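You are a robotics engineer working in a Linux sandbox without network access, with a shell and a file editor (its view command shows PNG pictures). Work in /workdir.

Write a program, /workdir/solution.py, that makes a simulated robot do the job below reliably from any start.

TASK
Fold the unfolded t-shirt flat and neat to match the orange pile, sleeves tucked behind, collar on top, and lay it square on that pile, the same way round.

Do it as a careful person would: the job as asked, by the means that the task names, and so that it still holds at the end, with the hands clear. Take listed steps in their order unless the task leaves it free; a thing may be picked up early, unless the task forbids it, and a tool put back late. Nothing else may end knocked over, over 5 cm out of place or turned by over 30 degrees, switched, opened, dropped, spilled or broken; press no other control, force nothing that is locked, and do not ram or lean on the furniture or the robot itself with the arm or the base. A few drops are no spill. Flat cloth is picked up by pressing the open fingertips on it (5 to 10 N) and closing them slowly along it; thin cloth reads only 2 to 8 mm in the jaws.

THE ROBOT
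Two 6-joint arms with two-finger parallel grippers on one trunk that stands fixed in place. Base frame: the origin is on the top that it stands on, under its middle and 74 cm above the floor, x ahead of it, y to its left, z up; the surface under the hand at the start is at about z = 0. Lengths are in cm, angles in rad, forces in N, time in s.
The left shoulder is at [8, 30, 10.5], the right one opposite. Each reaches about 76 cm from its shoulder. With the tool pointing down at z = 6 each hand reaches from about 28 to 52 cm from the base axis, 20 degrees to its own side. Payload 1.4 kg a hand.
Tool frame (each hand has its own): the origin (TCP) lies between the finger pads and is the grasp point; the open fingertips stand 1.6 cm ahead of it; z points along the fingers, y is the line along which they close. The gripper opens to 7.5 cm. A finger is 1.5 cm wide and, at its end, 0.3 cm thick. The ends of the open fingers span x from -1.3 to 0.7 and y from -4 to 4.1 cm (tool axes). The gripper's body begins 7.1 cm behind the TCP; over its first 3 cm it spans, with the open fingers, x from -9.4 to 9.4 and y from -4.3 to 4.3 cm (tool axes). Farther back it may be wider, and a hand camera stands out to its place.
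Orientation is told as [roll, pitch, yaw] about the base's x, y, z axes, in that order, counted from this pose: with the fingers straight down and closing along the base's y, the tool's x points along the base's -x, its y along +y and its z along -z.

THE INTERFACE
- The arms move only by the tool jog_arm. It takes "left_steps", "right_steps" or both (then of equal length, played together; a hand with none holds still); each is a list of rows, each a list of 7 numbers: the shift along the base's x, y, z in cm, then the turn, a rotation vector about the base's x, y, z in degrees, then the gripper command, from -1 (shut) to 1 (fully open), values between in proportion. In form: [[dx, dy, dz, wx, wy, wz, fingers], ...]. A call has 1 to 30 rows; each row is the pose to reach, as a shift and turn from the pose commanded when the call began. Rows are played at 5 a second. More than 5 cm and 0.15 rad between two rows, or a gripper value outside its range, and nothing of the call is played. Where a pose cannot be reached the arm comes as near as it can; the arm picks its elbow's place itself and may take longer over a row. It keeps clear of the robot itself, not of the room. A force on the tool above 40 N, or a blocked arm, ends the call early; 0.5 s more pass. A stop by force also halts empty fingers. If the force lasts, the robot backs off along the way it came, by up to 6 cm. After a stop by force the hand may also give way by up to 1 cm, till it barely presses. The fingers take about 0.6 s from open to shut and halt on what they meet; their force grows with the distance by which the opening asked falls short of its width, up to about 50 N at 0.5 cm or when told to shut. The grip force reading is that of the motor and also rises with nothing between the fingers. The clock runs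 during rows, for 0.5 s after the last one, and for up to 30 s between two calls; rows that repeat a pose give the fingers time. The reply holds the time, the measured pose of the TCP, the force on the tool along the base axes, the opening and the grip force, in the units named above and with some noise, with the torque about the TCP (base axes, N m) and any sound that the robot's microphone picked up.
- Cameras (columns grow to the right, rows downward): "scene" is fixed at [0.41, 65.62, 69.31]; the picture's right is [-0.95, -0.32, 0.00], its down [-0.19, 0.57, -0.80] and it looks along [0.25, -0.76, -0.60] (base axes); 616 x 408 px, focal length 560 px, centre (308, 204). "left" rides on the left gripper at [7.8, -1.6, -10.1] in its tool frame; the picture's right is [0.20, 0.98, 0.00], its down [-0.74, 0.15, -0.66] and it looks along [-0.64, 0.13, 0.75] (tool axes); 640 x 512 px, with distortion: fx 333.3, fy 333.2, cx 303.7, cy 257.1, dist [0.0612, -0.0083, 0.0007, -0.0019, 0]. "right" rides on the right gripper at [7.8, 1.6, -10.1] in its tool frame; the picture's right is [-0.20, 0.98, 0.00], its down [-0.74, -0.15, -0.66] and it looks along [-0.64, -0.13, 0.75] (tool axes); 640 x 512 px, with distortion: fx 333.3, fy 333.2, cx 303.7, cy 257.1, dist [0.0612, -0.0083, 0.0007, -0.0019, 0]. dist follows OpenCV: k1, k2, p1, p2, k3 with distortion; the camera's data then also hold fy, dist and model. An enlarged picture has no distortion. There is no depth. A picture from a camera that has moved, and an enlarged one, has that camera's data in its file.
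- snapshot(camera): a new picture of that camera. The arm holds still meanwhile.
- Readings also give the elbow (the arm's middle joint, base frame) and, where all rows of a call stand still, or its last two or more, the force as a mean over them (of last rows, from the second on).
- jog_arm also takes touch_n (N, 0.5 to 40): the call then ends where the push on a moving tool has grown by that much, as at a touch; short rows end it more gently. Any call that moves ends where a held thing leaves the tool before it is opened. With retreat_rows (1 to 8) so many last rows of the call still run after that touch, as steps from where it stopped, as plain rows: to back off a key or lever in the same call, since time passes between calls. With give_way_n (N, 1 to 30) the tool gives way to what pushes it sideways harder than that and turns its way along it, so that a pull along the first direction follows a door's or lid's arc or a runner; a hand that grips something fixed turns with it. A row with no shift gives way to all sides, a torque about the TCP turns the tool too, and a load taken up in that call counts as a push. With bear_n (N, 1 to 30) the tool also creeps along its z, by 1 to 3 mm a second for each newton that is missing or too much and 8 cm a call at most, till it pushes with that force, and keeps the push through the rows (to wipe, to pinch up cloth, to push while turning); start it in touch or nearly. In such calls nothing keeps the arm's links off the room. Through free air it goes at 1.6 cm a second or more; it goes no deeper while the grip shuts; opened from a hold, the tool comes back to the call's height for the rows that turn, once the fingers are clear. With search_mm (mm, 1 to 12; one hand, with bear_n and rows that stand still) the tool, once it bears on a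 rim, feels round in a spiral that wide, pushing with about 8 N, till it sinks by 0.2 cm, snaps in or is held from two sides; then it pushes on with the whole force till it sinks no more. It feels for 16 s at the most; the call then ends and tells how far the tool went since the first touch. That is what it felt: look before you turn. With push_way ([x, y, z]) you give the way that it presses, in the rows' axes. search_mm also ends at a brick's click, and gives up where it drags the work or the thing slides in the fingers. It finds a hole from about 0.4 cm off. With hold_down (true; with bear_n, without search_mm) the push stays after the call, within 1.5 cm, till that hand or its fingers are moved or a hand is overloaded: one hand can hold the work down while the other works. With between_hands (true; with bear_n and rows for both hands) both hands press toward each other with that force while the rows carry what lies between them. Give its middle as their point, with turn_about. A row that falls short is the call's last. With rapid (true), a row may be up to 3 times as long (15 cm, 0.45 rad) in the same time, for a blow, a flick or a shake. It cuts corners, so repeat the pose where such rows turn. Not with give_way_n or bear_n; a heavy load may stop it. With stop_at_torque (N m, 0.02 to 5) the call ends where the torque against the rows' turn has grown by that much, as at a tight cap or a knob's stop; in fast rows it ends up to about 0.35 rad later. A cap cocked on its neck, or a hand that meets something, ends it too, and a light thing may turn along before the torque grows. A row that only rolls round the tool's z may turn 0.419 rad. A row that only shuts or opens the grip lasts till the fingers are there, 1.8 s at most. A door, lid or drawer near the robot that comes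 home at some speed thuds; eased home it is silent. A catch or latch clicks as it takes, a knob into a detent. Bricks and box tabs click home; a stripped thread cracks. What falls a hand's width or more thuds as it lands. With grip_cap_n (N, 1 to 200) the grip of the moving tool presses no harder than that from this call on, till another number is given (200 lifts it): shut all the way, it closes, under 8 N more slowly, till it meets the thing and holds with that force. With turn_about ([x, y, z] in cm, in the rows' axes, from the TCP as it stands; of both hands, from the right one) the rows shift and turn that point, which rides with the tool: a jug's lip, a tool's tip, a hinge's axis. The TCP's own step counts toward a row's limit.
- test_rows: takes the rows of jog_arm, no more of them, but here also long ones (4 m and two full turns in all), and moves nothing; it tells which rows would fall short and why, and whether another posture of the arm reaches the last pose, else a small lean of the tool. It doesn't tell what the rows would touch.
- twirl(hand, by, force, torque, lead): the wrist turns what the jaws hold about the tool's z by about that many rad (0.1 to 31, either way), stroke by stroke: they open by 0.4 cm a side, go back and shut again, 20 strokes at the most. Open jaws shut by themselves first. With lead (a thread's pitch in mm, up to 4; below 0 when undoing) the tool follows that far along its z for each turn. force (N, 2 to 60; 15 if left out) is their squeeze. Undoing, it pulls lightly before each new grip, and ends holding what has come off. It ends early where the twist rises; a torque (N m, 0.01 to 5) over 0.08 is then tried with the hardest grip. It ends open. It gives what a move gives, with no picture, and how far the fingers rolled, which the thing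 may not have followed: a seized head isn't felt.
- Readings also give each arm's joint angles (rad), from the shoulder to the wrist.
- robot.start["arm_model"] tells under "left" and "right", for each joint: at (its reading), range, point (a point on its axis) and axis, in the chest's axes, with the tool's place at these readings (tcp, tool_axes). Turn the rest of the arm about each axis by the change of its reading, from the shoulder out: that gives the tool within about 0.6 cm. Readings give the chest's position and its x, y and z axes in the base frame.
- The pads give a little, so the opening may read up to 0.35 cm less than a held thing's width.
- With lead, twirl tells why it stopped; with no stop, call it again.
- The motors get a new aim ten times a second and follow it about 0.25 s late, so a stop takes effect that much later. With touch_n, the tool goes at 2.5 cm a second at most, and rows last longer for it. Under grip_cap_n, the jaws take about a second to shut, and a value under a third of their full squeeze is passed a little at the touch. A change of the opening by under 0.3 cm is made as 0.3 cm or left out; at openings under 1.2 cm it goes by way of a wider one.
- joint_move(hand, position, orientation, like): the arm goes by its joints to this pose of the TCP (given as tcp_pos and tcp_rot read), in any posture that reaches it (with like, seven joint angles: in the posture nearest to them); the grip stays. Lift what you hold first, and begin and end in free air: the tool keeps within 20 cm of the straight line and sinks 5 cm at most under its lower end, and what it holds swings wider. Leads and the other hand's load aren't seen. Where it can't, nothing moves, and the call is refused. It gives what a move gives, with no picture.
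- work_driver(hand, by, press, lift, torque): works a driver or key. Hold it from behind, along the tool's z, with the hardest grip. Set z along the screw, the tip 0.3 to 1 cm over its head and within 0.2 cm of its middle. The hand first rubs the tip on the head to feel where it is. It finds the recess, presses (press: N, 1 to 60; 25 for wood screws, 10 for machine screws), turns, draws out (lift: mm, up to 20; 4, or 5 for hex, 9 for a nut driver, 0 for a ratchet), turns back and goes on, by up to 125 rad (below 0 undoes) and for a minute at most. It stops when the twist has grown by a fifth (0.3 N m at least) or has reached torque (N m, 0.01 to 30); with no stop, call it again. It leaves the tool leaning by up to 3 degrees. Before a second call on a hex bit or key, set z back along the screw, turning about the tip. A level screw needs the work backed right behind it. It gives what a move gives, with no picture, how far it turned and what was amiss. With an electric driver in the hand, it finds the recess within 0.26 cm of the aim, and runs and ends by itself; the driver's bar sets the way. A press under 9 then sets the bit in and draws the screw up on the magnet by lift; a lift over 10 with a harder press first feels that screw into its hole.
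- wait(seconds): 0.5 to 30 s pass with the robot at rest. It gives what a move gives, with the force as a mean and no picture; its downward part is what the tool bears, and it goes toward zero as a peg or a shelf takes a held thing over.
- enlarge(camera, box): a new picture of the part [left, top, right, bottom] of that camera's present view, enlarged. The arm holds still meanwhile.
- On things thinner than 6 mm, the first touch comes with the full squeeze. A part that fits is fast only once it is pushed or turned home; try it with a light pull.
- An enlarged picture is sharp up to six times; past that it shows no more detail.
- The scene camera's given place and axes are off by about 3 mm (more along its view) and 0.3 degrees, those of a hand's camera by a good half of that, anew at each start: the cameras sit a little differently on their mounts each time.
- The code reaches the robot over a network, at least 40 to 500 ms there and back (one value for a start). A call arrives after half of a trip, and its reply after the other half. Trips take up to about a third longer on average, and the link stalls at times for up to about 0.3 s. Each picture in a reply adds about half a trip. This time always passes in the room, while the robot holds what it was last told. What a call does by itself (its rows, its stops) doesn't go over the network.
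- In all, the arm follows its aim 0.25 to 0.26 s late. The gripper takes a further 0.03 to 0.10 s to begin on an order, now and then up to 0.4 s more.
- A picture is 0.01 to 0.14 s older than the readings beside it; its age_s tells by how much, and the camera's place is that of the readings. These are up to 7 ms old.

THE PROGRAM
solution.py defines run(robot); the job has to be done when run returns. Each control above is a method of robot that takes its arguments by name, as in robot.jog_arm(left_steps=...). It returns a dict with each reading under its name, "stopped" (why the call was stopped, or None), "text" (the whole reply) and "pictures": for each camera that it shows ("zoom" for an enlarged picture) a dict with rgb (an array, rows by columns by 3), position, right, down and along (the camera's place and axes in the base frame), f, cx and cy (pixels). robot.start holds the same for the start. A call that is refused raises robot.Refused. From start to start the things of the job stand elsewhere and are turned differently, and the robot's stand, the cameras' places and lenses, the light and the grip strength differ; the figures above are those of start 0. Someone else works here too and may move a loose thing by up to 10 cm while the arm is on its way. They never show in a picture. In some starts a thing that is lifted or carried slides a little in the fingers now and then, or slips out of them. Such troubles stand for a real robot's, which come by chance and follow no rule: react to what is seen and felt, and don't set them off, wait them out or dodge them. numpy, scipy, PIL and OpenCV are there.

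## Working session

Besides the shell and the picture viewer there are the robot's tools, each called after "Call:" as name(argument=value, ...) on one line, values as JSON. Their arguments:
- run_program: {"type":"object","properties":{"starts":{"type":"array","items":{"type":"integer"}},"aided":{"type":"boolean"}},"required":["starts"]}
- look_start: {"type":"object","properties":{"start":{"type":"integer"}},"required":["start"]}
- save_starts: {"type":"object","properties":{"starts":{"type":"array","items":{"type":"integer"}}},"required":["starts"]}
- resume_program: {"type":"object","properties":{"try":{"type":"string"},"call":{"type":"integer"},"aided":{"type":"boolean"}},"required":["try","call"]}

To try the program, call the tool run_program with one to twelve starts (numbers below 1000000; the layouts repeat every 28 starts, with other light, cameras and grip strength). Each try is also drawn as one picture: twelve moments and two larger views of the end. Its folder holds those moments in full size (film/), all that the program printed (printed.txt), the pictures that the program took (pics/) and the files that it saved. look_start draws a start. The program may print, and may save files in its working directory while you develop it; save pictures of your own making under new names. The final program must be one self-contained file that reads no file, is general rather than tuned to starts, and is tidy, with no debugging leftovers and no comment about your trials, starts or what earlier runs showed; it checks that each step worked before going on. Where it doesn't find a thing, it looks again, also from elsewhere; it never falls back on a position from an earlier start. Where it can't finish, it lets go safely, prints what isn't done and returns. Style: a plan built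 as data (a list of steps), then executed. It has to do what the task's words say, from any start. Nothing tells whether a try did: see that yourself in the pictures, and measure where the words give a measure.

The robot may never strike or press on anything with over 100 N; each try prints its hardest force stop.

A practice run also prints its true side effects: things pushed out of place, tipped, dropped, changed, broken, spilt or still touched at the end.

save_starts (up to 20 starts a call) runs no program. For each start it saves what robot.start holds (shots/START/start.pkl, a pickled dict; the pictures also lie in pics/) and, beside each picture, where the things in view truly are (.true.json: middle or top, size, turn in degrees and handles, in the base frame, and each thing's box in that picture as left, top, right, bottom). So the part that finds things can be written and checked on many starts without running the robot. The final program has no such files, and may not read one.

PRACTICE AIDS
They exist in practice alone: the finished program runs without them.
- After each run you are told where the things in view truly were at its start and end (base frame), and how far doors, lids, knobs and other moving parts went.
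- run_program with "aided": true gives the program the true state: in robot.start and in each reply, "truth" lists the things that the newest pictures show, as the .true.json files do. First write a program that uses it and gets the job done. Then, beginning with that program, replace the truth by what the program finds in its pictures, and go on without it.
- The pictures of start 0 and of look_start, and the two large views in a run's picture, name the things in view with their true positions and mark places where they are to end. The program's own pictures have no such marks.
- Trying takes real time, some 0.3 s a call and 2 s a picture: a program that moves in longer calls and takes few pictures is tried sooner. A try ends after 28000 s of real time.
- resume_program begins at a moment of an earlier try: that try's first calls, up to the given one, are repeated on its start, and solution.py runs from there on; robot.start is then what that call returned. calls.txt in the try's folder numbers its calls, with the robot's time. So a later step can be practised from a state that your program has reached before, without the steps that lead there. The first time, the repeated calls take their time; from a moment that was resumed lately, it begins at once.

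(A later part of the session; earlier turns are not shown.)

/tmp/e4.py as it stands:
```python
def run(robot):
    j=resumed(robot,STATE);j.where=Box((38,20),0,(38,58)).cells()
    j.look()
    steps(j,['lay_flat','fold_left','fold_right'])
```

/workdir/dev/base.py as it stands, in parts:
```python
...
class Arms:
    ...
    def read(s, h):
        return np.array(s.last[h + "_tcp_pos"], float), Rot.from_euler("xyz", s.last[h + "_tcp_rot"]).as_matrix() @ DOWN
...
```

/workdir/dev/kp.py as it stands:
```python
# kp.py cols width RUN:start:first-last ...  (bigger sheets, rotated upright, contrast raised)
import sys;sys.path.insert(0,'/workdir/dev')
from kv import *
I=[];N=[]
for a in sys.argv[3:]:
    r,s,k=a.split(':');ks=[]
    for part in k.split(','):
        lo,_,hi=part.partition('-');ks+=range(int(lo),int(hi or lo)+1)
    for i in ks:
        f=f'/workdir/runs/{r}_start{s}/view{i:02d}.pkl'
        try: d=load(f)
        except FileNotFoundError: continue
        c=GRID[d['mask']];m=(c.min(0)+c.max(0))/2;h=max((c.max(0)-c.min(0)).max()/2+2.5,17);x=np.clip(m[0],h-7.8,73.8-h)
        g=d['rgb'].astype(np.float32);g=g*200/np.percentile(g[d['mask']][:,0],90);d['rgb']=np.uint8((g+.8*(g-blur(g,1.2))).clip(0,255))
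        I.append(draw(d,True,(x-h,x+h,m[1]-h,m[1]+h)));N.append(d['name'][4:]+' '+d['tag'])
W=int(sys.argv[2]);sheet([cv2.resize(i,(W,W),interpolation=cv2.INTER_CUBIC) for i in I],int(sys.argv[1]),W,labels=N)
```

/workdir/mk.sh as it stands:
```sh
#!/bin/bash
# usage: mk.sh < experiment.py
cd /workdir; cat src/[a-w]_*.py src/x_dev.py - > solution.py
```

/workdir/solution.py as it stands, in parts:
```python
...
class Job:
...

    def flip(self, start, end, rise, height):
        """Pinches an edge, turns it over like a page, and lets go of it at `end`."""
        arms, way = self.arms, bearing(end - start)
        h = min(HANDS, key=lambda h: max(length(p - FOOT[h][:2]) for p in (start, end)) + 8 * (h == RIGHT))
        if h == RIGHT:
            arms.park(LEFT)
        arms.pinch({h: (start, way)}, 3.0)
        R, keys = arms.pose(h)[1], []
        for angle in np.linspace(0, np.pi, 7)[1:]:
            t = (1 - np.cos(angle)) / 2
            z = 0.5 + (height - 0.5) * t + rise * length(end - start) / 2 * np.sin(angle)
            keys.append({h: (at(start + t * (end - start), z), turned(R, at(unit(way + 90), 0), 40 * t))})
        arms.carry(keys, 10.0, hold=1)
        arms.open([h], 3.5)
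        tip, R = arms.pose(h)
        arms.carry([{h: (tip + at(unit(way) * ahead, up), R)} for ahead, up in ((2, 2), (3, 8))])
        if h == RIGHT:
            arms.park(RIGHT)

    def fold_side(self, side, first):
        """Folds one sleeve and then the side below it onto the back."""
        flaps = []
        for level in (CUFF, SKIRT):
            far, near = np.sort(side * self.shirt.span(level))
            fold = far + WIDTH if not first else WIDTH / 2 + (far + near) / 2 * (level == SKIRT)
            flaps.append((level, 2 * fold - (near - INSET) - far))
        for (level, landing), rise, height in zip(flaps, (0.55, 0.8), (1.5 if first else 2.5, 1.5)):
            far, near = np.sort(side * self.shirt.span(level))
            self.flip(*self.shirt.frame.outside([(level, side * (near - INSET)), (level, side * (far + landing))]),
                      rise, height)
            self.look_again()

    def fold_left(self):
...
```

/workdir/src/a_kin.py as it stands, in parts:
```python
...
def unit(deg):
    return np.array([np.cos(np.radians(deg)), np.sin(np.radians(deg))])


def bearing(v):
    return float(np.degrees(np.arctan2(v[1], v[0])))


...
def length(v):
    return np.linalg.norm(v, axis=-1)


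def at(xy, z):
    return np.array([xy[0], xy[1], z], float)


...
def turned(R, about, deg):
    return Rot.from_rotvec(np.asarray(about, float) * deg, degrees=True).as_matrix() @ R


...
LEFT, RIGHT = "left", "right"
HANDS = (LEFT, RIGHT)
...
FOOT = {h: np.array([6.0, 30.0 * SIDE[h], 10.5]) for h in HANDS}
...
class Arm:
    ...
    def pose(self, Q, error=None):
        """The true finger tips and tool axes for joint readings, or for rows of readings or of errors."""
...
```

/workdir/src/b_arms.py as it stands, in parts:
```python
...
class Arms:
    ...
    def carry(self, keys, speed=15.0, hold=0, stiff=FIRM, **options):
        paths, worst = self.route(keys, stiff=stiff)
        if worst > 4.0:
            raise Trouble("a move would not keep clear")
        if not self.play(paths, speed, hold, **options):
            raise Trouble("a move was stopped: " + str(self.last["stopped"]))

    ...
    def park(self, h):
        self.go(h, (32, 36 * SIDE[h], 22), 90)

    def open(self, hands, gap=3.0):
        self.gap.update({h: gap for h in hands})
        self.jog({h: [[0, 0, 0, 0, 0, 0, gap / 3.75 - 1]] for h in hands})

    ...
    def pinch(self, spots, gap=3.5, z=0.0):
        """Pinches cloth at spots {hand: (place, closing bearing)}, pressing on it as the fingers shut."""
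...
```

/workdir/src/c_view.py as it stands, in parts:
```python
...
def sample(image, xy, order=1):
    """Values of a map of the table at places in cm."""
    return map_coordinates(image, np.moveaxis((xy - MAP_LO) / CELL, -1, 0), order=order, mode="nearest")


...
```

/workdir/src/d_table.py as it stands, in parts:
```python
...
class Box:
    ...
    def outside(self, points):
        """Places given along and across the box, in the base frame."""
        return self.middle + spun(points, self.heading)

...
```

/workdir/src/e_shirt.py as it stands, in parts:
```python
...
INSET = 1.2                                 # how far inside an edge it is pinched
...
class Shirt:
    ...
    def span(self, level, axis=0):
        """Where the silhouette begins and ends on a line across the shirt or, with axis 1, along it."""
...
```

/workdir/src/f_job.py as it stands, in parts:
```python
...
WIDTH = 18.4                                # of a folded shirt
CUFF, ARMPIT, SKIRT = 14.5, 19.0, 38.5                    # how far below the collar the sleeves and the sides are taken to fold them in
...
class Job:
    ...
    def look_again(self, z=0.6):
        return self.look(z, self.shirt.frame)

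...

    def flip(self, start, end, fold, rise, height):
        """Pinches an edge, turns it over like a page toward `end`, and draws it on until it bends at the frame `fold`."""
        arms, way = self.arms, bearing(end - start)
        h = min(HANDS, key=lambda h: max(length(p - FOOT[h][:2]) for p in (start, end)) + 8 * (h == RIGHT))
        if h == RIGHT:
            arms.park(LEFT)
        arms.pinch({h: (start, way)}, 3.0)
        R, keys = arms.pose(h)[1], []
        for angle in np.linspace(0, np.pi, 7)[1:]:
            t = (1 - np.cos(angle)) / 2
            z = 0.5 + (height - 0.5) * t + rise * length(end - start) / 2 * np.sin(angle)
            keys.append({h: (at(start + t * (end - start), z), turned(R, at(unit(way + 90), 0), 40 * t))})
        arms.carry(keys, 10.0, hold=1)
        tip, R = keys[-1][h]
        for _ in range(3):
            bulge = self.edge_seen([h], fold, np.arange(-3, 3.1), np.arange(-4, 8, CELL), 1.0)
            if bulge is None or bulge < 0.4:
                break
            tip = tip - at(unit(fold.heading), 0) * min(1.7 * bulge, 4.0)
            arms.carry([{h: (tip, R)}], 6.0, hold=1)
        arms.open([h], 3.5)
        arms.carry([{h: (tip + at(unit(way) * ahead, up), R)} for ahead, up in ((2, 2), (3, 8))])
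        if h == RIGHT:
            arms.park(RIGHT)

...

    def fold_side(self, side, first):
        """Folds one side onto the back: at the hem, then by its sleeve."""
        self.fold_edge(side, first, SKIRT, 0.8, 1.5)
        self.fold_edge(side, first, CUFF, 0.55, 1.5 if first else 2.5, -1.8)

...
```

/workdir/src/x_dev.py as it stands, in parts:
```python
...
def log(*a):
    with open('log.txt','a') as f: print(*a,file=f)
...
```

Call:
resume_program(try="044_start10", call=81, aided=true)

```text
start 10: the program ran to its end; ended at 419 s after 82 calls; force stops 0; side effects: none; picture: runs/048_start10/film.png
truly, at the start (base frame, cm): orange t-shirt middle [18.8, -2.4, 3.9], its own corners (two of the hem, then the upper outer ends) [[19.4, 3.1, 0.5], [20.7, -3.4, 0.6], [23.0, -10.0, 0.5], [13.0, 3.1, 0.5]], the middle of its top edge [20.7, -7.6, 4.5], 17% lying open; red napkin middle [43.3, -31.1, 2.0], its own corners [[35.5, -36.4, 2.3], [51.3, -37.0, 0.7], [51.2, -24.7, 0.5], [35.8, -24.8, 1.0]], 24% lying open; napkin tub middle [43.3, -24.5, 3.0], turned -90.0 degrees; green napkin middle [43.4, -17.8, 2.0], its own corners [[36.3, -26.6, 0.6], [50.9, -25.8, 0.6], [51.2, -12.2, 0.7], [35.4, -12.8, 0.5]], 27% lying open; laundry tub middle [19.2, -2.2, 3.5], turned -75.0 degrees
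truly, at the end (base frame, cm): orange t-shirt middle [44.9, 24.5, 1.1], its own corners (two of the hem, then the upper outer ends) [[65.0, 28.8, 2.6], [61.8, 20.0, 0.2], [36.6, 27.1, 3.5], [37.0, 23.6, 1.5]], the middle of its top edge [25.4, 22.4, 0.2], 47% lying open; red napkin middle [43.3, -31.1, 2.0], its own corners [[35.5, -36.4, 2.3], [51.3, -37.0, 0.7], [51.2, -24.7, 0.5], [35.8, -24.8, 1.0]], 24% lying open; napkin tub middle [43.3, -24.5, 3.0], turned -90.0 degrees; green napkin middle [43.4, -17.8, 2.0], its own corners [[36.3, -26.6, 0.6], [50.9, -25.8, 0.6], [51.2, -12.2, 0.7], [35.4, -12.8, 0.5]], 27% lying open; laundry tub middle [19.2, -2.2, 3.5], turned -75.0 degrees
```

```bash
cd /workdir; python dev/kp.py 5 360 048:10:2-20; grep -v "^t=" runs/048_start10/log.txt | grep -v "align\|KEEP" | cut -c1-230
```

```text
   fit [32.5 38.4] -51 [0.99 0.99] [0.94 0.91] [0.76 0.62] [0.05 0.88] [0.   0.18] up False open True 1089
STEP lay_flat 247.4
   fit [24.7 29.1] -9 [0.99 0.99] [0.93 0.91] [0.59 0.2 ] [0.66 0.83] [0.86 0.82] up False open True 1319
STEP fold_left 299.4
   edge 1.8
   edge -0.4
   fit [25.6 29.9] -13 [0.99 0.97] [0.96 0.96] [0.41 0.25] [0.03 0.83] [0.36 0.72] up False open True 1157
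   edge 3.0
   edge 0.0
   fit [23.9 25.7] -5 [0.78 0.93] [0.21 0.94] [0.   0.16] [0.   0.78] [0.34 0.73] up False open False 961
STEP fold_right 365.6
   edge 3.8
   edge 0.8
   edge 0.2
   fit [24.6 22.7] 3 [0.97 0.98] [0.55 0.9 ] [0.   0.15] [0.   0.07] [0.43 0.2 ] up False open True 880
   spans [[-10.8, -15.2, -17.1, -17.0, -13.1, -12.5, -11.9, -10.8, -9.0, -5.0], [8.7, 8.9, 9.0, 9.3, 9.5, 9.5, 9.4, 8.9, 8.2, 8.1]]
   edge 2.0
   edge 0.6
   edge 0.5
   fit [24.4 23. ] 4 [0.99 0.97] [0.64 0.42] [0. 0.] [0. 0.] [0.35 0.27] up False open False 706
   spans [[-7.9, -7.6, -7.0, -6.6, -7.3, -8.7, -9.8, -10.2, -9.3, -6.9], [9.1, 9.4, 9.5, 9.7, 9.7, 9.5, 9.2, 8.4, 7.5, 7.3]]/workdir/dev/kp.py:14: RuntimeWarning: divide by zero encountered in divide
  g=d['rgb'].astype(np.float32);g=g*200/np.percentile(g[d['mask']][:,0],90);d['rgb']=np.uint8((g+.8*(g-blur(g,1.2))).clip(0,255))
/workdir/dev/kp.py:14: RuntimeWarning: invalid value encountered in divide
  g=d['rgb'].astype(np.float32);g=g*200/np.percentile(g[d['mask']][:,0],90);d['rgb']=np.uint8((g+.8*(g-blur(g,1.2))).clip(0,255))
/workdir/dev/kp.py:14: RuntimeWarning: invalid value encountered in cast
  g=d['rgb'].astype(np.float32);g=g*200/np.percentile(g[d['mask']][:,0],90);d['rgb']=np.uint8((g+.8*(g-blur(g,1.2))).clip(0,255))
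```

View /tmp/m.png

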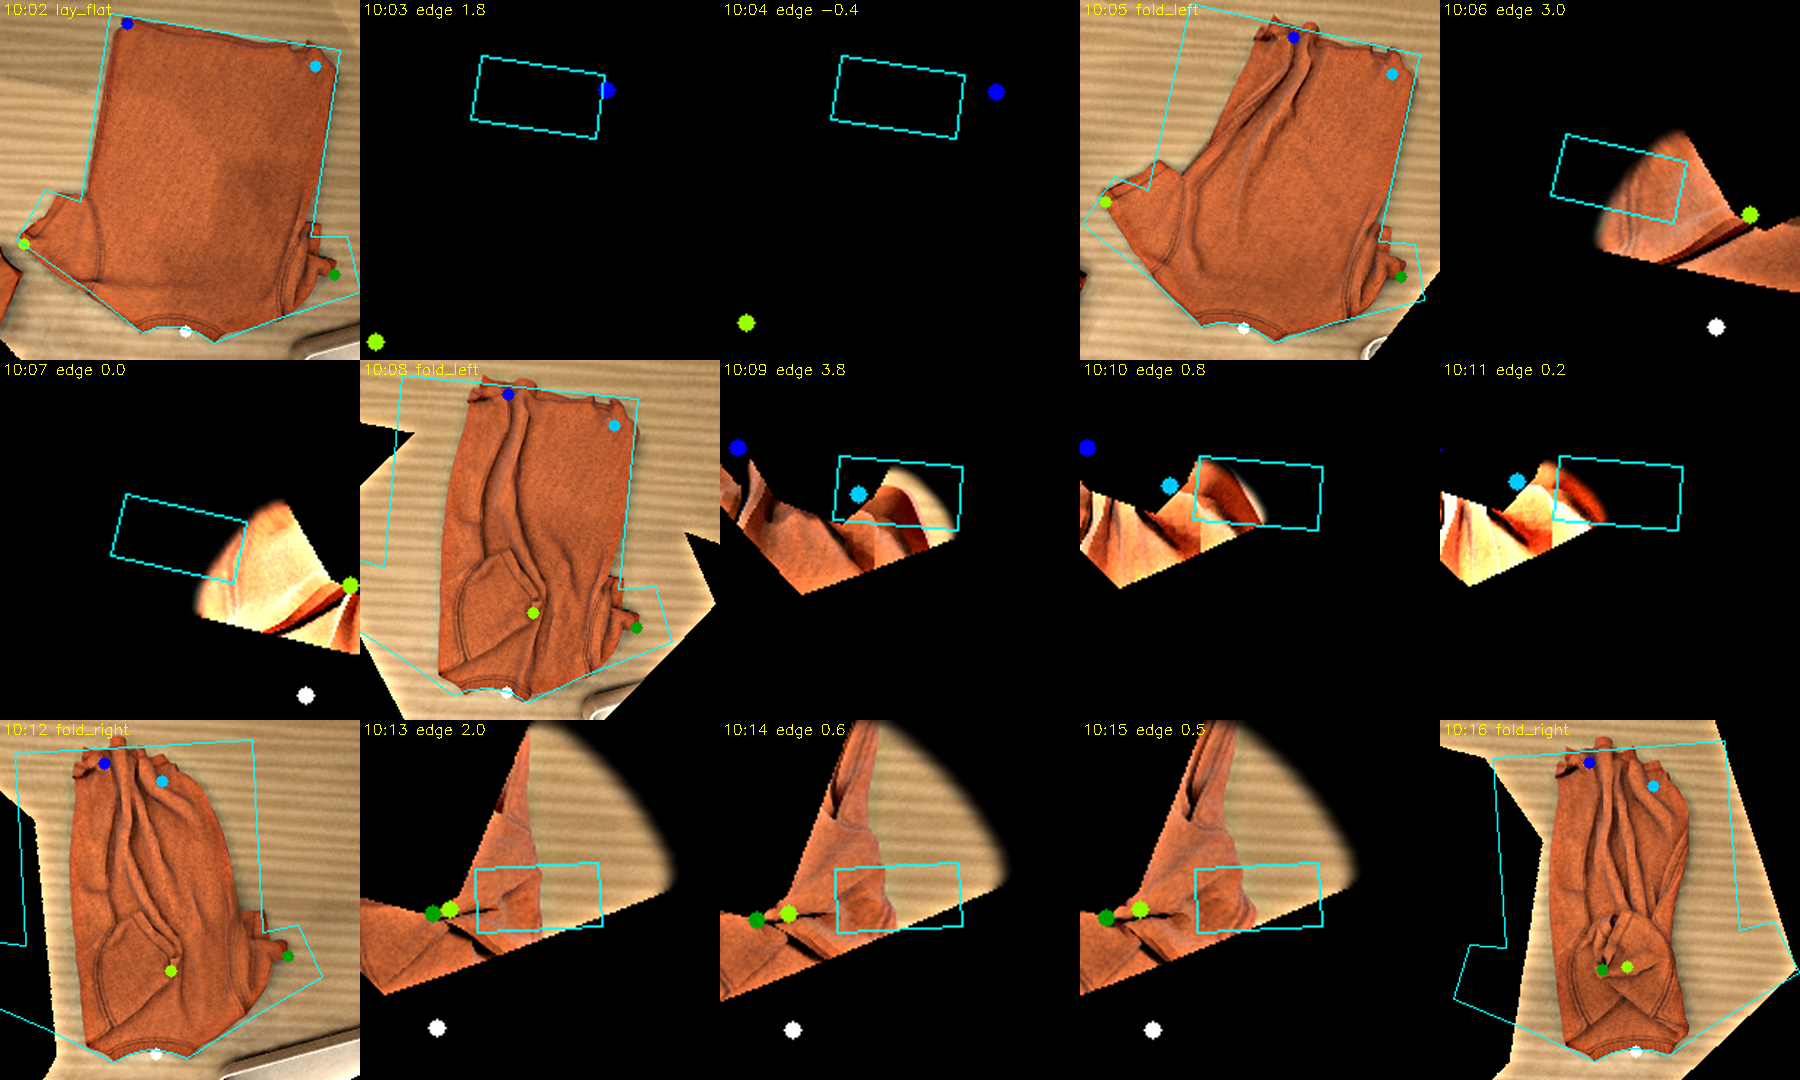

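```bash
cd /workdir
python - <<'E'
s=open('src/f_job.py').read()
a=s.index("    def flip(self");b=s.index("    def fold_side(self")
new='''    def flip(self, start, end, rise, height):
        """Pinches an edge, turns it over like a page, and lets go of it at `end`."""
        arms, way = self.arms, bearing(end - start)
        h = min(HANDS, key=lambda h: max(length(p - FOOT[h][:2]) for p in (start, end)) + 8 * (h == RIGHT))
        if h == RIGHT:
            arms.park(LEFT)
        arms.pinch({h: (start, way)}, 3.0)
        R, keys = arms.pose(h)[1], []
        for angle in np.linspace(0, np.pi, 7)[1:]:
            t = (1 - np.cos(angle)) / 2
            z = 0.5 + (height - 0.5) * t + rise * length(end - start) / 2 * np.sin(angle)
            keys.append({h: (at(start + t * (end - start), z), turned(R, at(unit(way + 90), 0), 40 * t))})
        arms.carry(keys, 10.0, hold=1)
        arms.open([h], 3.5)
        tip, R = arms.pose(h)
        arms.carry([{h: (tip + at(unit(way) * ahead, up), R)} for ahead, up in ((2, 2), (3, 8))])
        if h == RIGHT:
            arms.park(RIGHT)

    def fold_edge(self, side, first, level, rise, height, ahead=0.0):
        """Folds the edge in at one level of the shirt: the first side by the shirt's middle, the second by the first."""
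        frame = self.shirt.frame
        far, near = np.sort(side * self.shirt.span(level))
        fold = WIDTH / 2 + (far + near) / 2 * (level > ARMPIT) if first else far + WIDTH
        held = near - INSET
        while held > near - 5 and sample(self.table.clearance, frame.outside([(level, side * held)])) < 4.5:
            held -= 0.3
        slack = 0.0 if level > ARMPIT else 1.2 + 0.7 * max(0, 22 - near)
        self.flip(*frame.outside([(level, side * held), (level + ahead, side * (2 * fold - held - slack))]), rise, height)
        self.look_again()

'''
s=s[:a]+new+s[b:]
s=s.replace("self.fold_edge(side, first, CUFF, 0.55, 1.5 if first else 2.5, -1.8)","self.fold_edge(side, first, CUFF, 0.62, 2.2 if first else 3.0, -1.8)")
open('src/f_job.py','w').write(s)
E
grep "^t=" runs/048_start10/log.txt | sed -n 8,40p | cut -c1-170
cat /tmp/st044.py /tmp/e4.py | ./mk.sh; python -c "import solution"
```

```text
t=258.1 real 4/1.6 r tip [24.9 24.9  1.5] err [0.1 0.2 0.4] q [1.15 1.11 0.6  1.   0.4  0.73] F [-3.1, -7.1, 3.0] gap 3.18 0.1
t=261.5 real 13/3.4 l tip [47.9 42.2  0.4] err [ 0.1 -0.3 -0.8] q [0.31 0.83 1.08 1.2  0.01 0.35] F [0.9, 0.6, 7.7] gap 0.21 59.4
t=261.5 real 13/3.4 r tip [25.  25.7  1.4] err [ 0.1  0.7 -0.2] q [1.15 1.1  0.64 0.94 0.42 0.73] F [-2.2, -4.8, 7.6] gap 0.18 54.3
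t=267.1 real 24/5.6 l tip [66.8 35.8 37.1] err [-0.5  0.1 -0.8] q [ 0.24  0.61  0.6   0.74 -0.27  1.43] F [-3.9, -2.2, -4.1] gap 0.21 59.1
t=267.1 real 24/5.6 r tip [62.1  6.7 36.5] err [-0.3 -0.9 -1.4] q [0.46 0.74 0.7  0.17 0.63 1.  ] F [-2.4, -0.1, -1.5] gap 0.15 53.3
t=271.7 real 19/4.6 l tip [32.6 41.9  2.8] err [ 0.6 -0.   0.3] q [0.46 0.36 1.76 1.2  0.13 1.  ] F [5.0, 1.4, -0.8] gap 0.21 59.1
t=271.7 real 19/4.6 r tip [27.3 14.   2.8] err [0.4 0.1 0.3] q [0.96 0.99 0.76 1.45 0.64 1.79] F [5.1, 6.5, 1.4] gap 0.15 52.4
t=273.2 real 5/1.5 l tip [32.5 41.9  2.8] err [-0.1 -0.   0. ] q [0.47 0.36 1.76 1.2  0.13 0.99] F [1.9, 1.0, 0.3] gap 3.99 0.0
t=273.2 real 5/1.5 r tip [27.4 14.   2.7] err [ 0.  0. -0.] q [0.96 0.99 0.76 1.45 0.63 1.79] F [-2.2, -3.1, -0.9] gap 3.96 0.2
t=274.5 real 3/1.3 l tip [32.5 42.  11.6] err [ 0.   0.1 -0.2] q [0.46 0.26 1.52 1.48 0.14 1.  ] F [5.4, 2.6, 1.2] gap 3.99 0.1
t=274.5 real 3/1.3 r tip [27.4 13.8 11.5] err [ 0.  -0.2 -0.2] q [0.96 0.83 0.7  1.52 0.64 1.76] F [2.6, 3.6, 1.0] gap 3.96 0.0
t=279.4 real 3/4.9 r tip [ 31.9 -35.9  22.2] err [-0.1  0.1  0.2] q [-0.15 -0.04  1.43  1.49 -0.03  0.2 ] F [2.7, -0.5, 3.0] gap 3.96 0.2
t=286.6 real 3/7.2 l tip [34.2 28.2 37.6] err [-0.   0.1 -0.1] q [-0.52 -0.35  1.34  1.46  0.46 -1.96] F [-0.6, 1.4, -0.5] gap 1.29 0.0
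t=291.7 real 2/5.1 l tip [32.7 25.1 31.2] err [0.1 0.  0.2] q [-0.18 -0.2   1.23  1.45  0.03  0.19] F [-2.0, -0.3, -4.8] gap 1.29 0.0
t=295.8 real 2/4.1 l tip [40.5 24.  36. ] err [-0.1 -0.  -0. ] q [ 0.09 -0.12  1.21  1.4  -0.33  1.98] F [-2.2, -1.6, -2.6] gap 1.29 0.0
t=299.4 real 2/3.6 l tip [33.6 52.9 38.6] err [-0.1 -0.1  0.1] q [ 0.9  -0.09  1.05  1.44 -0.17  1.97] F [0.3, 0.9, -0.2] gap 1.29 0.1
t=305.5 real 3/6.1 l tip [64.9 36.7  8.1] err [ 0.1 -0.1 -0. ] q [ 0.13  0.98  0.56  1.   -0.14 -0.3 ] F [-10.5, -1.0, -2.2] gap 3.0 0.0
t=307.2 real 3/1.7 l tip [64.8 37.   1.1] err [-0.   0.1 -0.1] q [ 0.13  1.1   0.58  0.97 -0.12 -0.32] F [-9.5, -1.1, -1.5] gap 3.0 0.1
t=310.6 real 13/3.4 l tip [65.3 36.7  0.7] err [ 0.5 -0.1 -0.4] q [ 0.12  1.07  0.66  0.89 -0.13 -0.31] F [2.5, 0.9, 8.6] gap 0.21 59.7
t=313.0 real 8/2.4 l tip [62.8 27.5  1. ] err [-0.5  0.2 -0.5] q [-0.28  1.02  0.9   0.75  0.7  -0.26] F [-4.3, 0.7, 2.3] gap 0.21 58.9
t=314.9 real 7/1.9 l tip [62.8 24.5  1.2] err [-0.   0.2 -0.3] q [-0.33  1.01  0.92  0.73  0.7  -0.24] F [3.3, -1.3, 0.2] gap 0.21 59.1
t=316.3 real 4/1.4 l tip [63.  25.1  2.1] err [0.2 0.5 0.8] q [-0.33  1.01  0.91  0.72  0.75 -0.24] F [4.7, -0.4, 5.4] gap 3.45 0.0
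t=317.9 real 5/1.6 l tip [62.3 20.6  8.2] err [-0.1 -0.6 -1.2] q [-0.39  0.9   0.84  0.83  0.66 -0.24] F [-7.6, 3.3, -1.8] gap 3.51 0.2
t=323.3 real 3/5.4 l tip [32.8 27.5 46.2] err [ 0.1 -0.3 -0. ] q [ 0.16 -0.34  1.01  1.45 -0.16  1.85] F [0.2, -0.2, 2.9] gap 1.32 0.0
t=327.2 real 2/3.9 l tip [30.3 17.4 31.1] err [-0.2 -0.   0.2] q [-0.1  -0.22  1.38  1.46 -0.43  0.88] F [0.6, 0.4, 2.2] gap 1.32 0.1
t=331.6 real 2/4.4 l tip [46.8 51.1 31.9] err [0.  0.1 0.1] q [ 0.69  0.26  0.95  1.29 -0.31  1.68] F [-2.9, -2.0, -3.0] gap 1.32 0.0
t=337.2 real 3/5.6 l tip [44.3 46.7  8.2] err [ 0.1 -0.2 -0. ] q [ 0.35  0.61  1.14  1.3  -0.02 -0.68] F [-6.8, -2.3, -3.3] gap 3.0 0.0
t=338.6 real 2/1.4 l tip [44.1 47.   1.2] err [-0.   0.2 -0. ] q [ 0.35  0.7   1.28  1.13  0.01 -0.68] F [-6.0, -2.7, -0.3] gap 3.0 0.1
t=341.6 real 12/3.0 l tip [43.8 46.9  0.5] err [-0.3 -0.1 -0.7] q [ 0.34  0.7   1.31  1.1   0.01 -0.68] F [4.9, -0.2, 9.3] gap 0.27 59.0
t=345.5 real 21/3.9 l tip [37.8 25.5  1. ] err [ 0.2  0.1 -0.4] q [-0.5   0.49  1.8   0.97  0.68  0.19] F [-0.6, 0.9, 2.2] gap 0.24 58.9
t=347.6 real 8/2.1 l tip [36.8 21.8  1.5] err [ 0.2  0.2 -0.1] q [-0.62  0.52  1.74  1.05  0.69  0.31] F [0.5, 0.5, 0.2] gap 0.24 59.1
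t=349.1 real 6/1.5 l tip [37.1 22.3  2.1] err [0.2 0.5 0.6] q [-0.62  0.51  1.74  1.06  0.72  0.3 ] F [3.9, -3.2, 5.9] gap 3.51 0.0
t=350.6 real 6/1.5 l tip [35.6 17.9  8.8] err [-0.2 -0.7 -0.7] q [-0.7   0.48  1.46  1.4   0.63  0.43] F [-4.8, 3.9, -1.9] gap 3.54 0.0
```

Call:
resume_program(try="044_start10", call=81)

```text
start 10: the program ran to its end; ended at 429 s after 69 calls; force stops 0; side effects: none; picture: runs/049_start10/film.png
truly, at the start (base frame, cm): orange t-shirt middle [18.8, -2.4, 3.9], its own corners (two of the hem, then the upper outer ends) [[19.4, 3.1, 0.5], [20.7, -3.4, 0.6], [23.0, -10.0, 0.5], [13.0, 3.1, 0.5]], the middle of its top edge [20.7, -7.6, 4.5], 17% lying open; red napkin middle [43.3, -31.1, 2.0], its own corners [[35.5, -36.4, 2.3], [51.3, -37.0, 0.7], [51.2, -24.7, 0.5], [35.8, -24.8, 1.0]], 24% lying open; napkin tub middle [43.3, -24.5, 3.0], turned -90.0 degrees; green napkin middle [43.4, -17.8, 2.0], its own corners [[36.3, -26.6, 0.6], [50.9, -25.8, 0.6], [51.2, -12.2, 0.7], [35.4, -12.8, 0.5]], 27% lying open; laundry tub middle [19.2, -2.2, 3.5], turned -75.0 degrees
truly, at the end (base frame, cm): orange t-shirt middle [44.4, 25.2, 1.0], its own corners (two of the hem, then the upper outer ends) [[65.9, 25.5, 1.9], [57.9, 8.6, 1.6], [38.4, 25.6, 4.7], [36.5, 23.3, 0.7]], the middle of its top edge [25.3, 28.0, 0.2], 51% lying open; red napkin middle [43.3, -31.1, 2.0], its own corners [[35.5, -36.4, 2.3], [51.3, -37.0, 0.7], [51.2, -24.7, 0.5], [35.8, -24.8, 1.0]], 24% lying open; napkin tub middle [43.3, -24.5, 3.0], turned -90.0 degrees; green napkin middle [43.4, -17.8, 2.0], its own corners [[36.3, -26.6, 0.6], [50.9, -25.8, 0.6], [51.2, -12.2, 0.7], [35.4, -12.8, 0.5]], 27%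 lying open; laundry tub middle [19.2, -2.2, 3.5], turned -75.0 degrees
TROUBLE fold_right the sides did not stay folded in
```

```bash
cd /workdir; python dev/kp.py 4 420 049:10:2-20; grep -v "^t=" runs/049_start10/log.txt | grep -v "align\|KEEP" | cut -c1-230|head -20;  grep "^t=" runs/049_start10/log.txt | grep -B1 -A3 " 5[0-9]\.[0-9]$" | tail -42| cut -c1-150
```

```text
   fit [32.5 38.4] -51 [0.99 0.99] [0.97 0.9 ] [0.76 0.61] [0.05 0.88] [0.   0.21] up False open True 1083
STEP lay_flat 260.9
   fit [24.1 28.4] -8 [1.   0.99] [0.8  0.95] [0.47 0.46] [0.5  0.98] [0.81 0.85] up False open True 1351
STEP fold_left 312.2
   fit [24.2 28.7] -8 [1.   0.99] [0.94 0.91] [0.48 0.49] [0.03 0.96] [0.43 0.87] up False open True 1207
   fit [24.1 28.6] -8 [1. 1.] [0.6  0.95] [0.   0.43] [0.   0.96] [0.4  0.87] up False open True 1055
STEP fold_right 370.4
   fit [24.2 28.4] -7 [0.99 0.99] [0.59 0.92] [0.   0.46] [0.  0.7] [0.28 0.6 ] up False open True 1038
   spans [[-13.0, -19.3, -21.6, -19.6, -16.2, -16.1, -15.9, -15.7, -14.8, -12.4], [8.5, 8.7, 8.9, 9.0, 9.1, 9.1, 8.8, 8.2, 7.5, 7.0]]
   fit [24.2 28.5] -6 [0.99 1.  ] [0.59 0.54] [0. 0.] [0.   0.13] [0.31 0.46] up False open False 755
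   spans [[-8.3, -8.5, -8.2, -8.0, -7.7, -8.2, -11.4, -13.2, -15.2, -9.2], [8.6, 8.7, 8.8, 8.9, 9.0, 8.8, 8.4, 7.8, 7.1, 6.4]]
TROUBLE Traceback (most recent call last):
  File "solution.py", line 1216, in steps
    STEP[0]=n;log('STEP',n,j.arms.last['time']);getattr(j,n)() if n!='final' else final(j)
                                                ~~~~~~~~~~~~^^
  File "solution.py", line 1079, in fold_right
    raise Trouble("the sides did not stay folded in")
<run_path>.Trouble: the sides did not stay folded in

t=277.8 real 27/7.4 l tip [48.4 42.4  0.6] err [ 0.6  0.  -0.7] q [0.23 0.44 1.74 0.55 0.23 0.45] F [-1.2, -0.9, 10.8] gap 0.33 16.9
t=277.8 real 27/7.4 r tip [25.3 25.4  1.3] err [ 0.5  0.3 -0.1] q [ 1.28  1.11  0.6   0.96 -0.27 -0.37] F [0.3, -0.1, 10.7] gap 0.24 59.1
t=283.6 real 21/5.8 l tip [66.7 35.4 37. ] err [-0.7 -0.2 -0.8] q [0.13 0.56 0.62 0.72 0.04 1.08] F [-1.9, -0.5, -0.6] gap 0.33 15.8
t=283.6 real 21/5.8 r tip [61.8  7.1 36.6] err [-0.6 -0.5 -1.3] q [ 0.76  0.8   0.67  0.09 -0.45  1.09] F [0.9, 0.6, 0.7] gap 0.24 59.5
t=288.5 real 21/4.9 l tip [32.3 42.   2.8] err [0.3 0.1 0.3] q [0.24 0.25 1.9  1.13 0.51 1.36] F [3.6, 0.0, -0.1] gap 0.3 15.1
t=288.5 real 21/4.9 r tip [27.2 13.8  2.5] err [ 0.2 -0.1  0. ] q [1.   0.83 1.04 1.04 0.43 0.59] F [4.7, 7.7, 1.5] gap 0.21 58.9
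t=290.0 real 6/1.5 l tip [32.1 42.1  2.9] err [-0.1  0.1  0.1] q [0.24 0.25 1.9  1.14 0.51 1.36] F [-0.2, -0.3, 0.0] gap 3.99 0.0
t=290.0 real 6/1.5 r tip [27.2 13.8  2.4] err [-0.1 -0.  -0.1] q [1.   0.82 1.05 1.03 0.43 0.59] F [3.7, 4.3, 0.4] gap 4.02 0.1
t=291.3 real 1/1.3 l tip [32.2 42.1 11.7] err [-0.   0.  -0.2] q [0.24 0.17 1.64 1.45 0.52 1.35] F [0.7, -0.1, -3.1] gap 3.99 0.1
--
t=352.9 real 3/1.6 l tip [41.3 46.8  1.1] err [-0.1  0.1 -0. ] q [ 0.37  0.6   1.44  1.07  0.01 -0.64] F [0.9, 0.3, 1.6] gap 3.03 0.0
t=356.0 real 12/3.1 l tip [41.1 46.7  0.4] err [-0.3 -0.1 -0.8] q [ 0.37  0.6   1.46  1.05  0.01 -0.64] F [0.1, -0.2, 9.9] gap 0.21 59.2
t=360.2 real 17/4.2 l tip [36.6 23.6  1.6] err [ 0.2  0.  -0.6] q [-0.55  0.53  1.7   1.12  0.64  0.33] F [-4.1, 3.2, -0.1] gap 0.21 59.0
t=361.2 real 4/1.0 l tip [36.6 24.   1.9] err [0.  0.4 0.3] q [-0.55  0.54  1.7   1.13  0.67  0.33] F [1.5, -0.7, 3.2] gap 3.51 0.0
t=362.5 real 4/1.3 l tip [36.  20.9  9.7] err [ 0.  -0.2 -0.2] q [-0.63  0.47  1.47  1.43  0.64  0.4 ] F [2.5, -1.1, -1.2] gap 3.51 0.1
t=367.9 real 4/5.4 l tip [38.2 27.6 39.9] err [-0.   0.  -0.1] q [ 0.16 -0.2   1.11  1.41 -0.21  1.75] F [1.7, -0.6, 1.8] gap 1.32 0.1
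--
t=376.3 real 2/1.4 l tip [60.3  8.8  1.2] err [ 0.  0. -0.] q [-0.4   1.1   0.56  1.    0.11  0.16] F [-0.3, 0.7, 0.8] gap 3.0 0.0
t=379.4 real 15/3.1 l tip [61.   9.   0.8] err [ 0.6  0.1 -0.5] q [-0.4   1.08  0.63  0.93  0.13  0.16] F [4.7, -2.9, 10.6] gap 0.27 59.2
t=381.6 real 10/2.2 l tip [60.5 15.5  1.2] err [-0.6 -0.5 -0.3] q [-0.06  1.01  0.9   0.76 -0.68  0.13] F [0.4, 1.0, 4.0] gap 0.27 59.0
t=382.6 real 4/1.0 l tip [60.4 14.9  1.9] err [-0.1 -0.6  0.7] q [-0.06  1.01  0.91  0.75 -0.72  0.14] F [1.9, 0.0, 6.2] gap 3.42 0.1
t=383.9 real 5/1.3 l tip [61.  18.6  8.7] err [ 0.2  0.8 -1.1] q [ 0.    0.93  0.78  0.93 -0.69  0.12] F [-11.5, -2.3, -2.1] gap 3.48 0.0
t=387.8 real 4/3.9 l tip [33.1 24.7 39. ] err [-0.1  0.2 -0.1] q [ 0.19 -0.32  1.23  1.47 -0.36  1.57] F [1.9, -1.2, 0.5] gap 1.26 0.0
--
t=404.6 real 34/7.5 l tip [36.1  8.6  0.7] err [-0.3  0.2 -0.7] q [-0.59  0.56  1.52  1.03  0.02  0.5 ] F [-1.7, 2.1, 7.8] gap 0.42 6.4
t=408.4 real 18/3.8 l tip [37.6 29.2  2.6] err [ 0.4 -0.1 -0.4] q [ 0.26  0.51  1.69  1.13 -0.62 -0.41] F [0.0, -0.2, 1.2] gap 0.24 58.4
t=414.0 real 22/5.6 l tip [37.6 29.2  2.5] err [ 0. -0. -0.] q [ 0.26  0.51  1.69  1.13 -0.62 -0.41] F [-1.3, -0.8, 0.1] gap 3.54 0.1
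t=415.3 real 6/1.3 l tip [37.6 32.1 10.5] err [-0.1 -0.1 -0.1] q [ 0.35  0.44  1.46  1.44 -0.62 -0.47] F [-4.5, -2.6, -1.6] gap 3.54 0.0
t=420.9 real 4/5.6 l tip [39.4 23.9 37.2] err [ 0.  -0.1  0. ] q [-0.53 -0.1   1.13  1.46  0.4  -1.93] F [-0.2, 0.0, -2.1] gap 1.35 0.0
```

View /tmp/m.png

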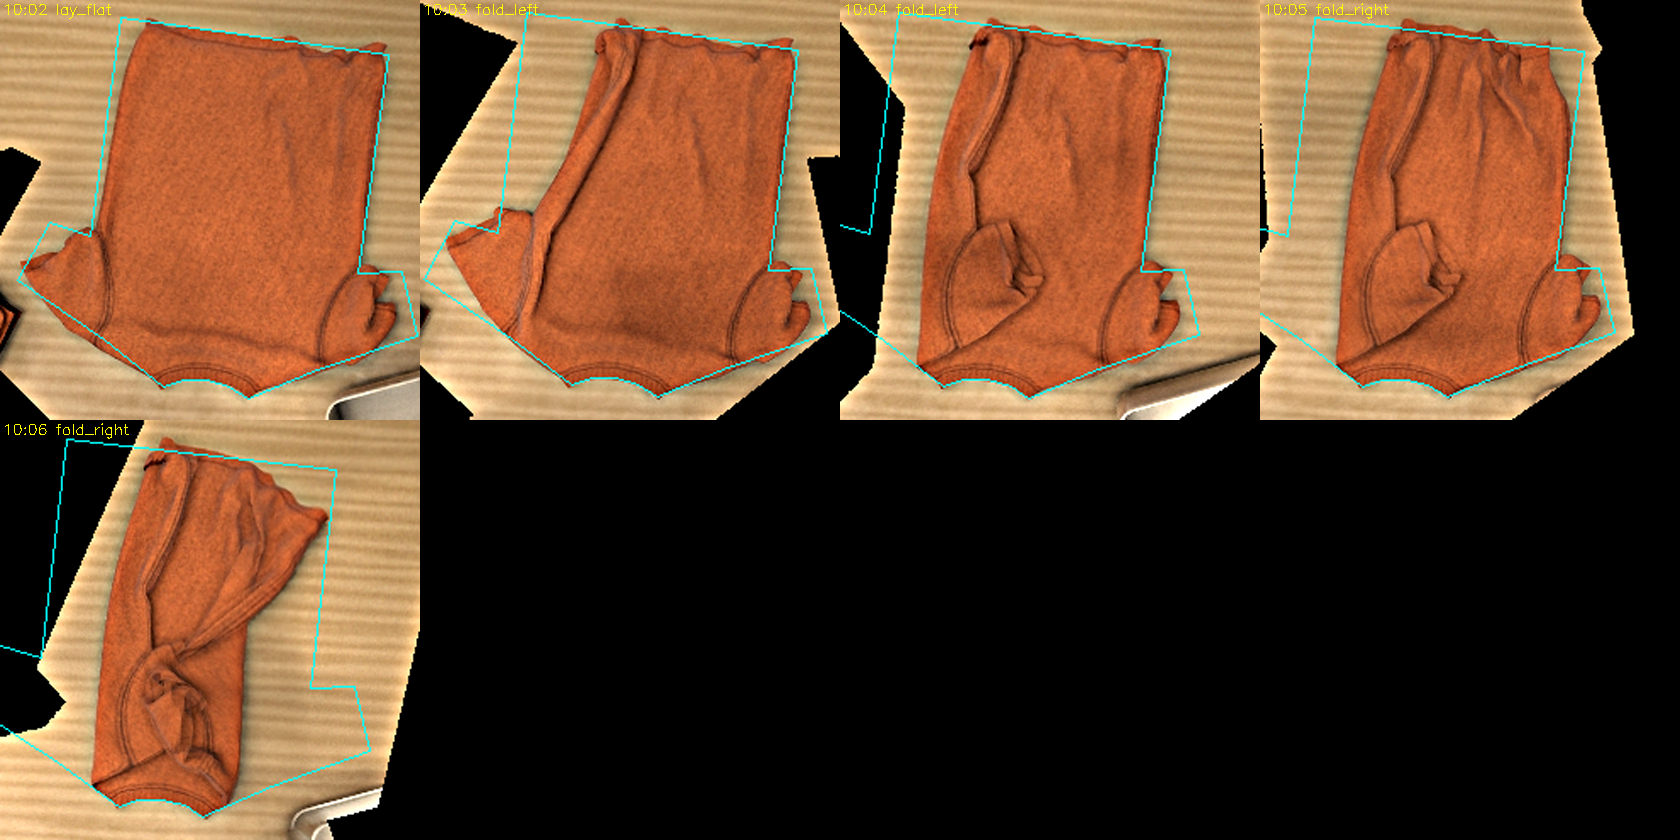

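```bash
cd /workdir && grep -n -A1 "t=277.8\|t=404.6\|t=414.0" runs/049_start10/log.txt | cut -c1-600; sed -n 82,100p runs/049_start10/calls.txt | cut -c1-200; grep -h ">>" runs/04[4-9]*/log.txt | sed 's/[0-9.-]\+/N/g' | sort | uniq -c | sort -rn | head -20 | cut -c1-400
```

```text
19:t=277.8 real 27/7.4 l tip [48.4 42.4  0.6] err [ 0.6  0.  -0.7] q [0.23 0.44 1.74 0.55 0.23 0.45] F [-1.2, -0.9, 10.8] gap 0.33 16.9
20:t=277.8 real 27/7.4 r tip [25.3 25.4  1.3] err [ 0.5  0.3 -0.1] q [ 1.28  1.11  0.6   0.96 -0.27 -0.37] F [0.3, -0.1, 10.7] gap 0.24 59.1
21-t=283.6 real 21/5.8 l tip [66.7 35.4 37. ] err [-0.7 -0.2 -0.8] q [0.13 0.56 0.62 0.72 0.04 1.08] F [-1.9, -0.5, -0.6] gap 0.33 15.8
--
81:t=404.6 real 34/7.5 l tip [36.1  8.6  0.7] err [-0.3  0.2 -0.7] q [-0.59  0.56  1.52  1.03  0.02  0.5 ] F [-1.7, 2.1, 7.8] gap 0.42 6.4
82-t=408.4 real 18/3.8 l tip [37.6 29.2  2.6] err [ 0.4 -0.1 -0.4] q [ 0.26  0.51  1.69  1.13 -0.62 -0.41] F [0.0, -0.2, 1.2] gap 0.24 58.4
83:t=414.0 real 22/5.6 l tip [37.6 29.2  2.5] err [ 0. -0. -0.] q [ 0.26  0.51  1.69  1.13 -0.62 -0.41] F [-1.3, -0.8, 0.1] gap 3.54 0.1
84-t=415.3 real 6/1.3 l tip [37.6 32.1 10.5] err [-0.1 -0.1 -0.1] q [ 0.35  0.44  1.46  1.44 -0.62 -0.47] F [-4.5, -2.6, -1.6] gap 3.54 0.0
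82 228.4 s wait
83 233.9 s jog_arm
84 238.5 s jog_arm
85 238.7 s snapshot
86 241.6 s jog_arm
87 241.7 s snapshot
88 247.4 s jog_arm
89 252.0 s jog_arm
90 252.1 s snapshot
91 257.1 s jog_arm
92 260.9 s jog_arm
93 261.1 s snapshot
94 265.1 s jog_arm
95 269.0 s jog_arm
96 270.4 s jog_arm
97 277.8 s jog_arm
98 283.6 s jog_arm
99 288.5 s jog_arm
100 290.0 s jog_arm
      2    >> ['stopped in row N (left hand): the force on the tool passed its limit at N N (the readings are from after the stop); the commanded pose is now the measured one']
      2    >> ['right hand out of reach, approached as far as the arm can: row N (row N: the arm would meet the other arm; short by N cm and N rad)']
      2    >> ['left hand out of reach, approached as far as the arm can: row N (row N: joint N at its end (N is at the shoulder); short by N cm and N rad)']
      1    >> ['stopped in row N (left hand): the arm was blocked (arm near the other arm); the commanded pose is now the measured one']
      1    >> ['right hand out of reach, approached as far as the arm can: row N (row N: the arm would meet the other arm; short by N cm and N rad)', 'stopped in row N (left hand): the arm was blocked (arm near the other arm); the commanded pose is now the measured one']
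      1    >> ["left hand out of reach, approached as far as the arm can: row N (row N: the arm can't take that pose from this posture; short by N cm and N rad)"]
      1    >> ["left hand out of reach, approached as far as the arm can: row N (row N: the arm can't take that pose from this posture; short by N cm and N rad)", 'right hand out of reach, approached as far as the arm can: row N (row N: the arm is stretched; short by N cm and N rad)']
```

```bash
cd /workdir && python - <<'E'
import glob,re
for f in sorted(glob.glob('runs/04[4-9]*/log.txt')):
    P=[];O=[];prev={}
    for l in open(f):
        m=re.match(r't=([\d.]+) real \d+/([\d.]+) (\w) tip.* gap ([\d.]+) ([\d.]+)',l)
        if not m: continue
        t,d,h,g,F=float(m[1]),float(m[2]),m[3],float(m[4]),float(m[5])
        if h in prev:
            if prev[h]>2.5 and g<1: P.append(f'{d}' +(f'({g},{F})' if F<45 else ''))
            if prev[h]<1 and g>2.5: O.append(d)
        prev[h]=g
    print(f[5:17],'P',' '.join(P),'| O',*O)
E
```

```text
044_start0/l P 2.0 3.6 2.8 12.2 12.2(0.24,4.9) 7.8(0.34,17.4) 11.8(0.31,19.7) 11.8 3.0(0.0,39.0) 3.0(0.0,38.5) | O 1.2 1.7 1.6 1.2 1.2 1.4 1.2 1.2 1.2 1.2
044_start1/l P 2.2 11.8(0.39,11.3) 12.4 12.4(0.36,16.3) 7.8 7.8 7.3(0.42,7.5) 7.0(0.42,7.6) 3.2 7.4(0.39,7.5) 7.4(0.39,9.7) 7.4(0.27,39.8) 7.6(0.45,8.7) | O 1.0 1.0 1.6 1.6 1.0 1.0 1.0 1.4 1.0 1.6 1.4 1.4 1.5
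044_start10/ P 2.0 7.4(0.3,19.5) 7.4(0.36,15.5) 7.4 7.8 7.8 3.2 7.4(0.51,10.8) 7.4(0.48,7.4) 7.4(0.45,7.0) 3.0 3.0 2.7 2.8(0.0,42.6) 2.9 | O 1.2 1.0 1.1 1.1 1.8 1.8 1.2 1.4 1.1 1.1 1.0 1.0 1.2 1.3 1.0
044_start13/ P 2.0 7.4(0.28,15.4) 13.0 7.1(0.4,19.0) 7.3(0.37,18.0) 16.5(0.37,14.8) 16.5(0.31,18.6) 2.2(0.0,38.2) 4.2(0.0,38.9) 7.3(0.31,20.6) 7.3(0.28,13.7) 16.5(0.37,14.0) 4.0 4.0 8.9(0.53,6.0) 8.9 7.4(0.43,6.1) 7.4(0.5,11.3) | O 0.9 1.0 1.1 0.9 1.0 1.0 1.0 0.9 1.0 1.0 1.0 1.0 1.1 1.1 1.1 1.1 1.1 1.1
044_start17/ P 2.0 7.4(0.83,6.2) 7.4(0.3,13.5) 12.4(0.46,14.9) 12.4(0.32,16.9) 8.0 11.8(0.35,8.9) 12.0(0.44,15.6) 12.0 12.0(0.3,7.9) 7.4(0.37,41.9) 7.4(0.32,18.9) | O 1.0 1.6 1.2 1.4 1.4 1.0 1.4 1.0 1.0 1.0 1.5 1.5
044_start2/l P 2.4 7.7(0.42,17.0) 7.6(0.38,16.2) 7.5(0.32,18.2) 12.3(0.32,11.4) 12.0(0.35,12.3) 12.0(0.32,11.9) 7.5(0.29,8.5) 2.6 7.6(0.29,20.3) 7.6(0.32,16.4) 7.6(0.29,15.2) 4.0 4.0 7.6(0.54,13.4) 7.6 8.2 7.4(0.48,7.2) 7.4(0.0,30.3) 7.4(0.83,7.6) 7.6(0.26,6.8) | O 1.6 1.4 1.8 1.3 1.2 1.4 1.4 1.4 1.2 1.5 1.2 1.2 1.3 1.3 1.2 1.8 1.2 1.7 1.4
044_start27/ P 2.1 2.9(0.32,32.7) 7.4(0.47,32.4) 7.4(0.36,20.9) 7.5 7.5 7.3 7.3(0.47,5.6) 7.2(0.43,9.8) 7.7(0.58,6.2) 7.3(0.43,6.1) 7.4(0.29,14.3) 7.3 7.3(0.47,8.2) 2.8 | O 0.9 1.0 1.4 1.4 1.0 1.0 1.0 1.0 1.0 0.9 0.9 1.0 1.3 1.3 1.0
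044_start4/l P 2.6 2.7 16.7(0.35,13.2) 12.4 12.4(0.3,23.0) 7.5(0.35,24.4) 7.4(0.29,16.2) 7.5(0.34,10.7) 7.5(0.31,17.5) 11.0(0.35,23.1) 7.5(0.37,22.2) 7.4(0.3,18.9) 8.0(0.47,18.5) 7.5(0.35,20.6) 7.5 12.1 12.1(0.24,6.3) 3.3 3.3 3.4 3.4 | O 1.1 1.1 1.1 1.2 1.2 1.1 1.2 1.1 1.1 1.1 1.5 1.1 1.0 5.7 5.7 1.1 1.1 1.2 1.2 1.1 1.1
044_start5/l P 2.0 7.4(0.37,17.8) 12.2(0.34,23.2) 12.2(0.34,17.4) 12.0(0.48,5.8) 12.0(0.44,7.3) 3.0 7.0(0.51,8.5) 2.8 2.4 7.4 7.4(0.27,22.3) | O 2.0 1.4 1.0 1.0 1.0 1.0 1.0 1.0 1.0 1.8
044_start7/l P 2.2 7.7(0.44,16.8) 16.8(0.37,12.0) 7.7 7.7(0.3,15.7) 10.2(0.3,12.3) 8.2(0.26,32.1) 8.2 7.4 7.4 7.4 7.4(0.52,14.4) 8.2 8.2 2.6 | O 1.2 1.7 1.6 2.1 2.1 1.2 1.2 1.2 1.2 1.2 1.7 1.7 1.4 1.4 1.7
045_start10/ P 3.0 3.0 7.2(0.45,7.5) 3.0 2.8 7.5(0.45,9.7) 7.5(0.3,8.7) 7.5(0.18,38.6) 7.2(0.66,21.1) | O 1.6 1.6 1.9 1.5 1.1 1.0 1.0 1.0 1.0
046_start1/l P 8.0 8.0 4.8 7.0(0.51,5.6) 2.8 3.0 3.0(0.24,38.4) 3.0(0.21,39.4) 7.4(0.45,13.5) | O 1.0 1.0 1.4 1.0 1.4 0.9 1.0 1.0 5.6
047_start10/ P 3.1 3.1 3.2 3.0 7.7(0.42,13.1) 3.1 2.9 2.9 7.6(0.63,16.2) | O 1.6 1.6 1.5 1.0 1.0 1.0 1.0 1.0 1.0
048_start10/ P 3.4 3.4 3.4 3.0 3.2 7.4(0.42,8.3) | O 1.5 1.5 1.4 1.5 1.4 1.0
049_start10/ P 7.4(0.33,16.9) 7.4 7.3(0.36,7.9) 3.1 3.1 7.5(0.42,6.4) | O 1.5 1.5 1.5 1.0 1.0 5.6
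```

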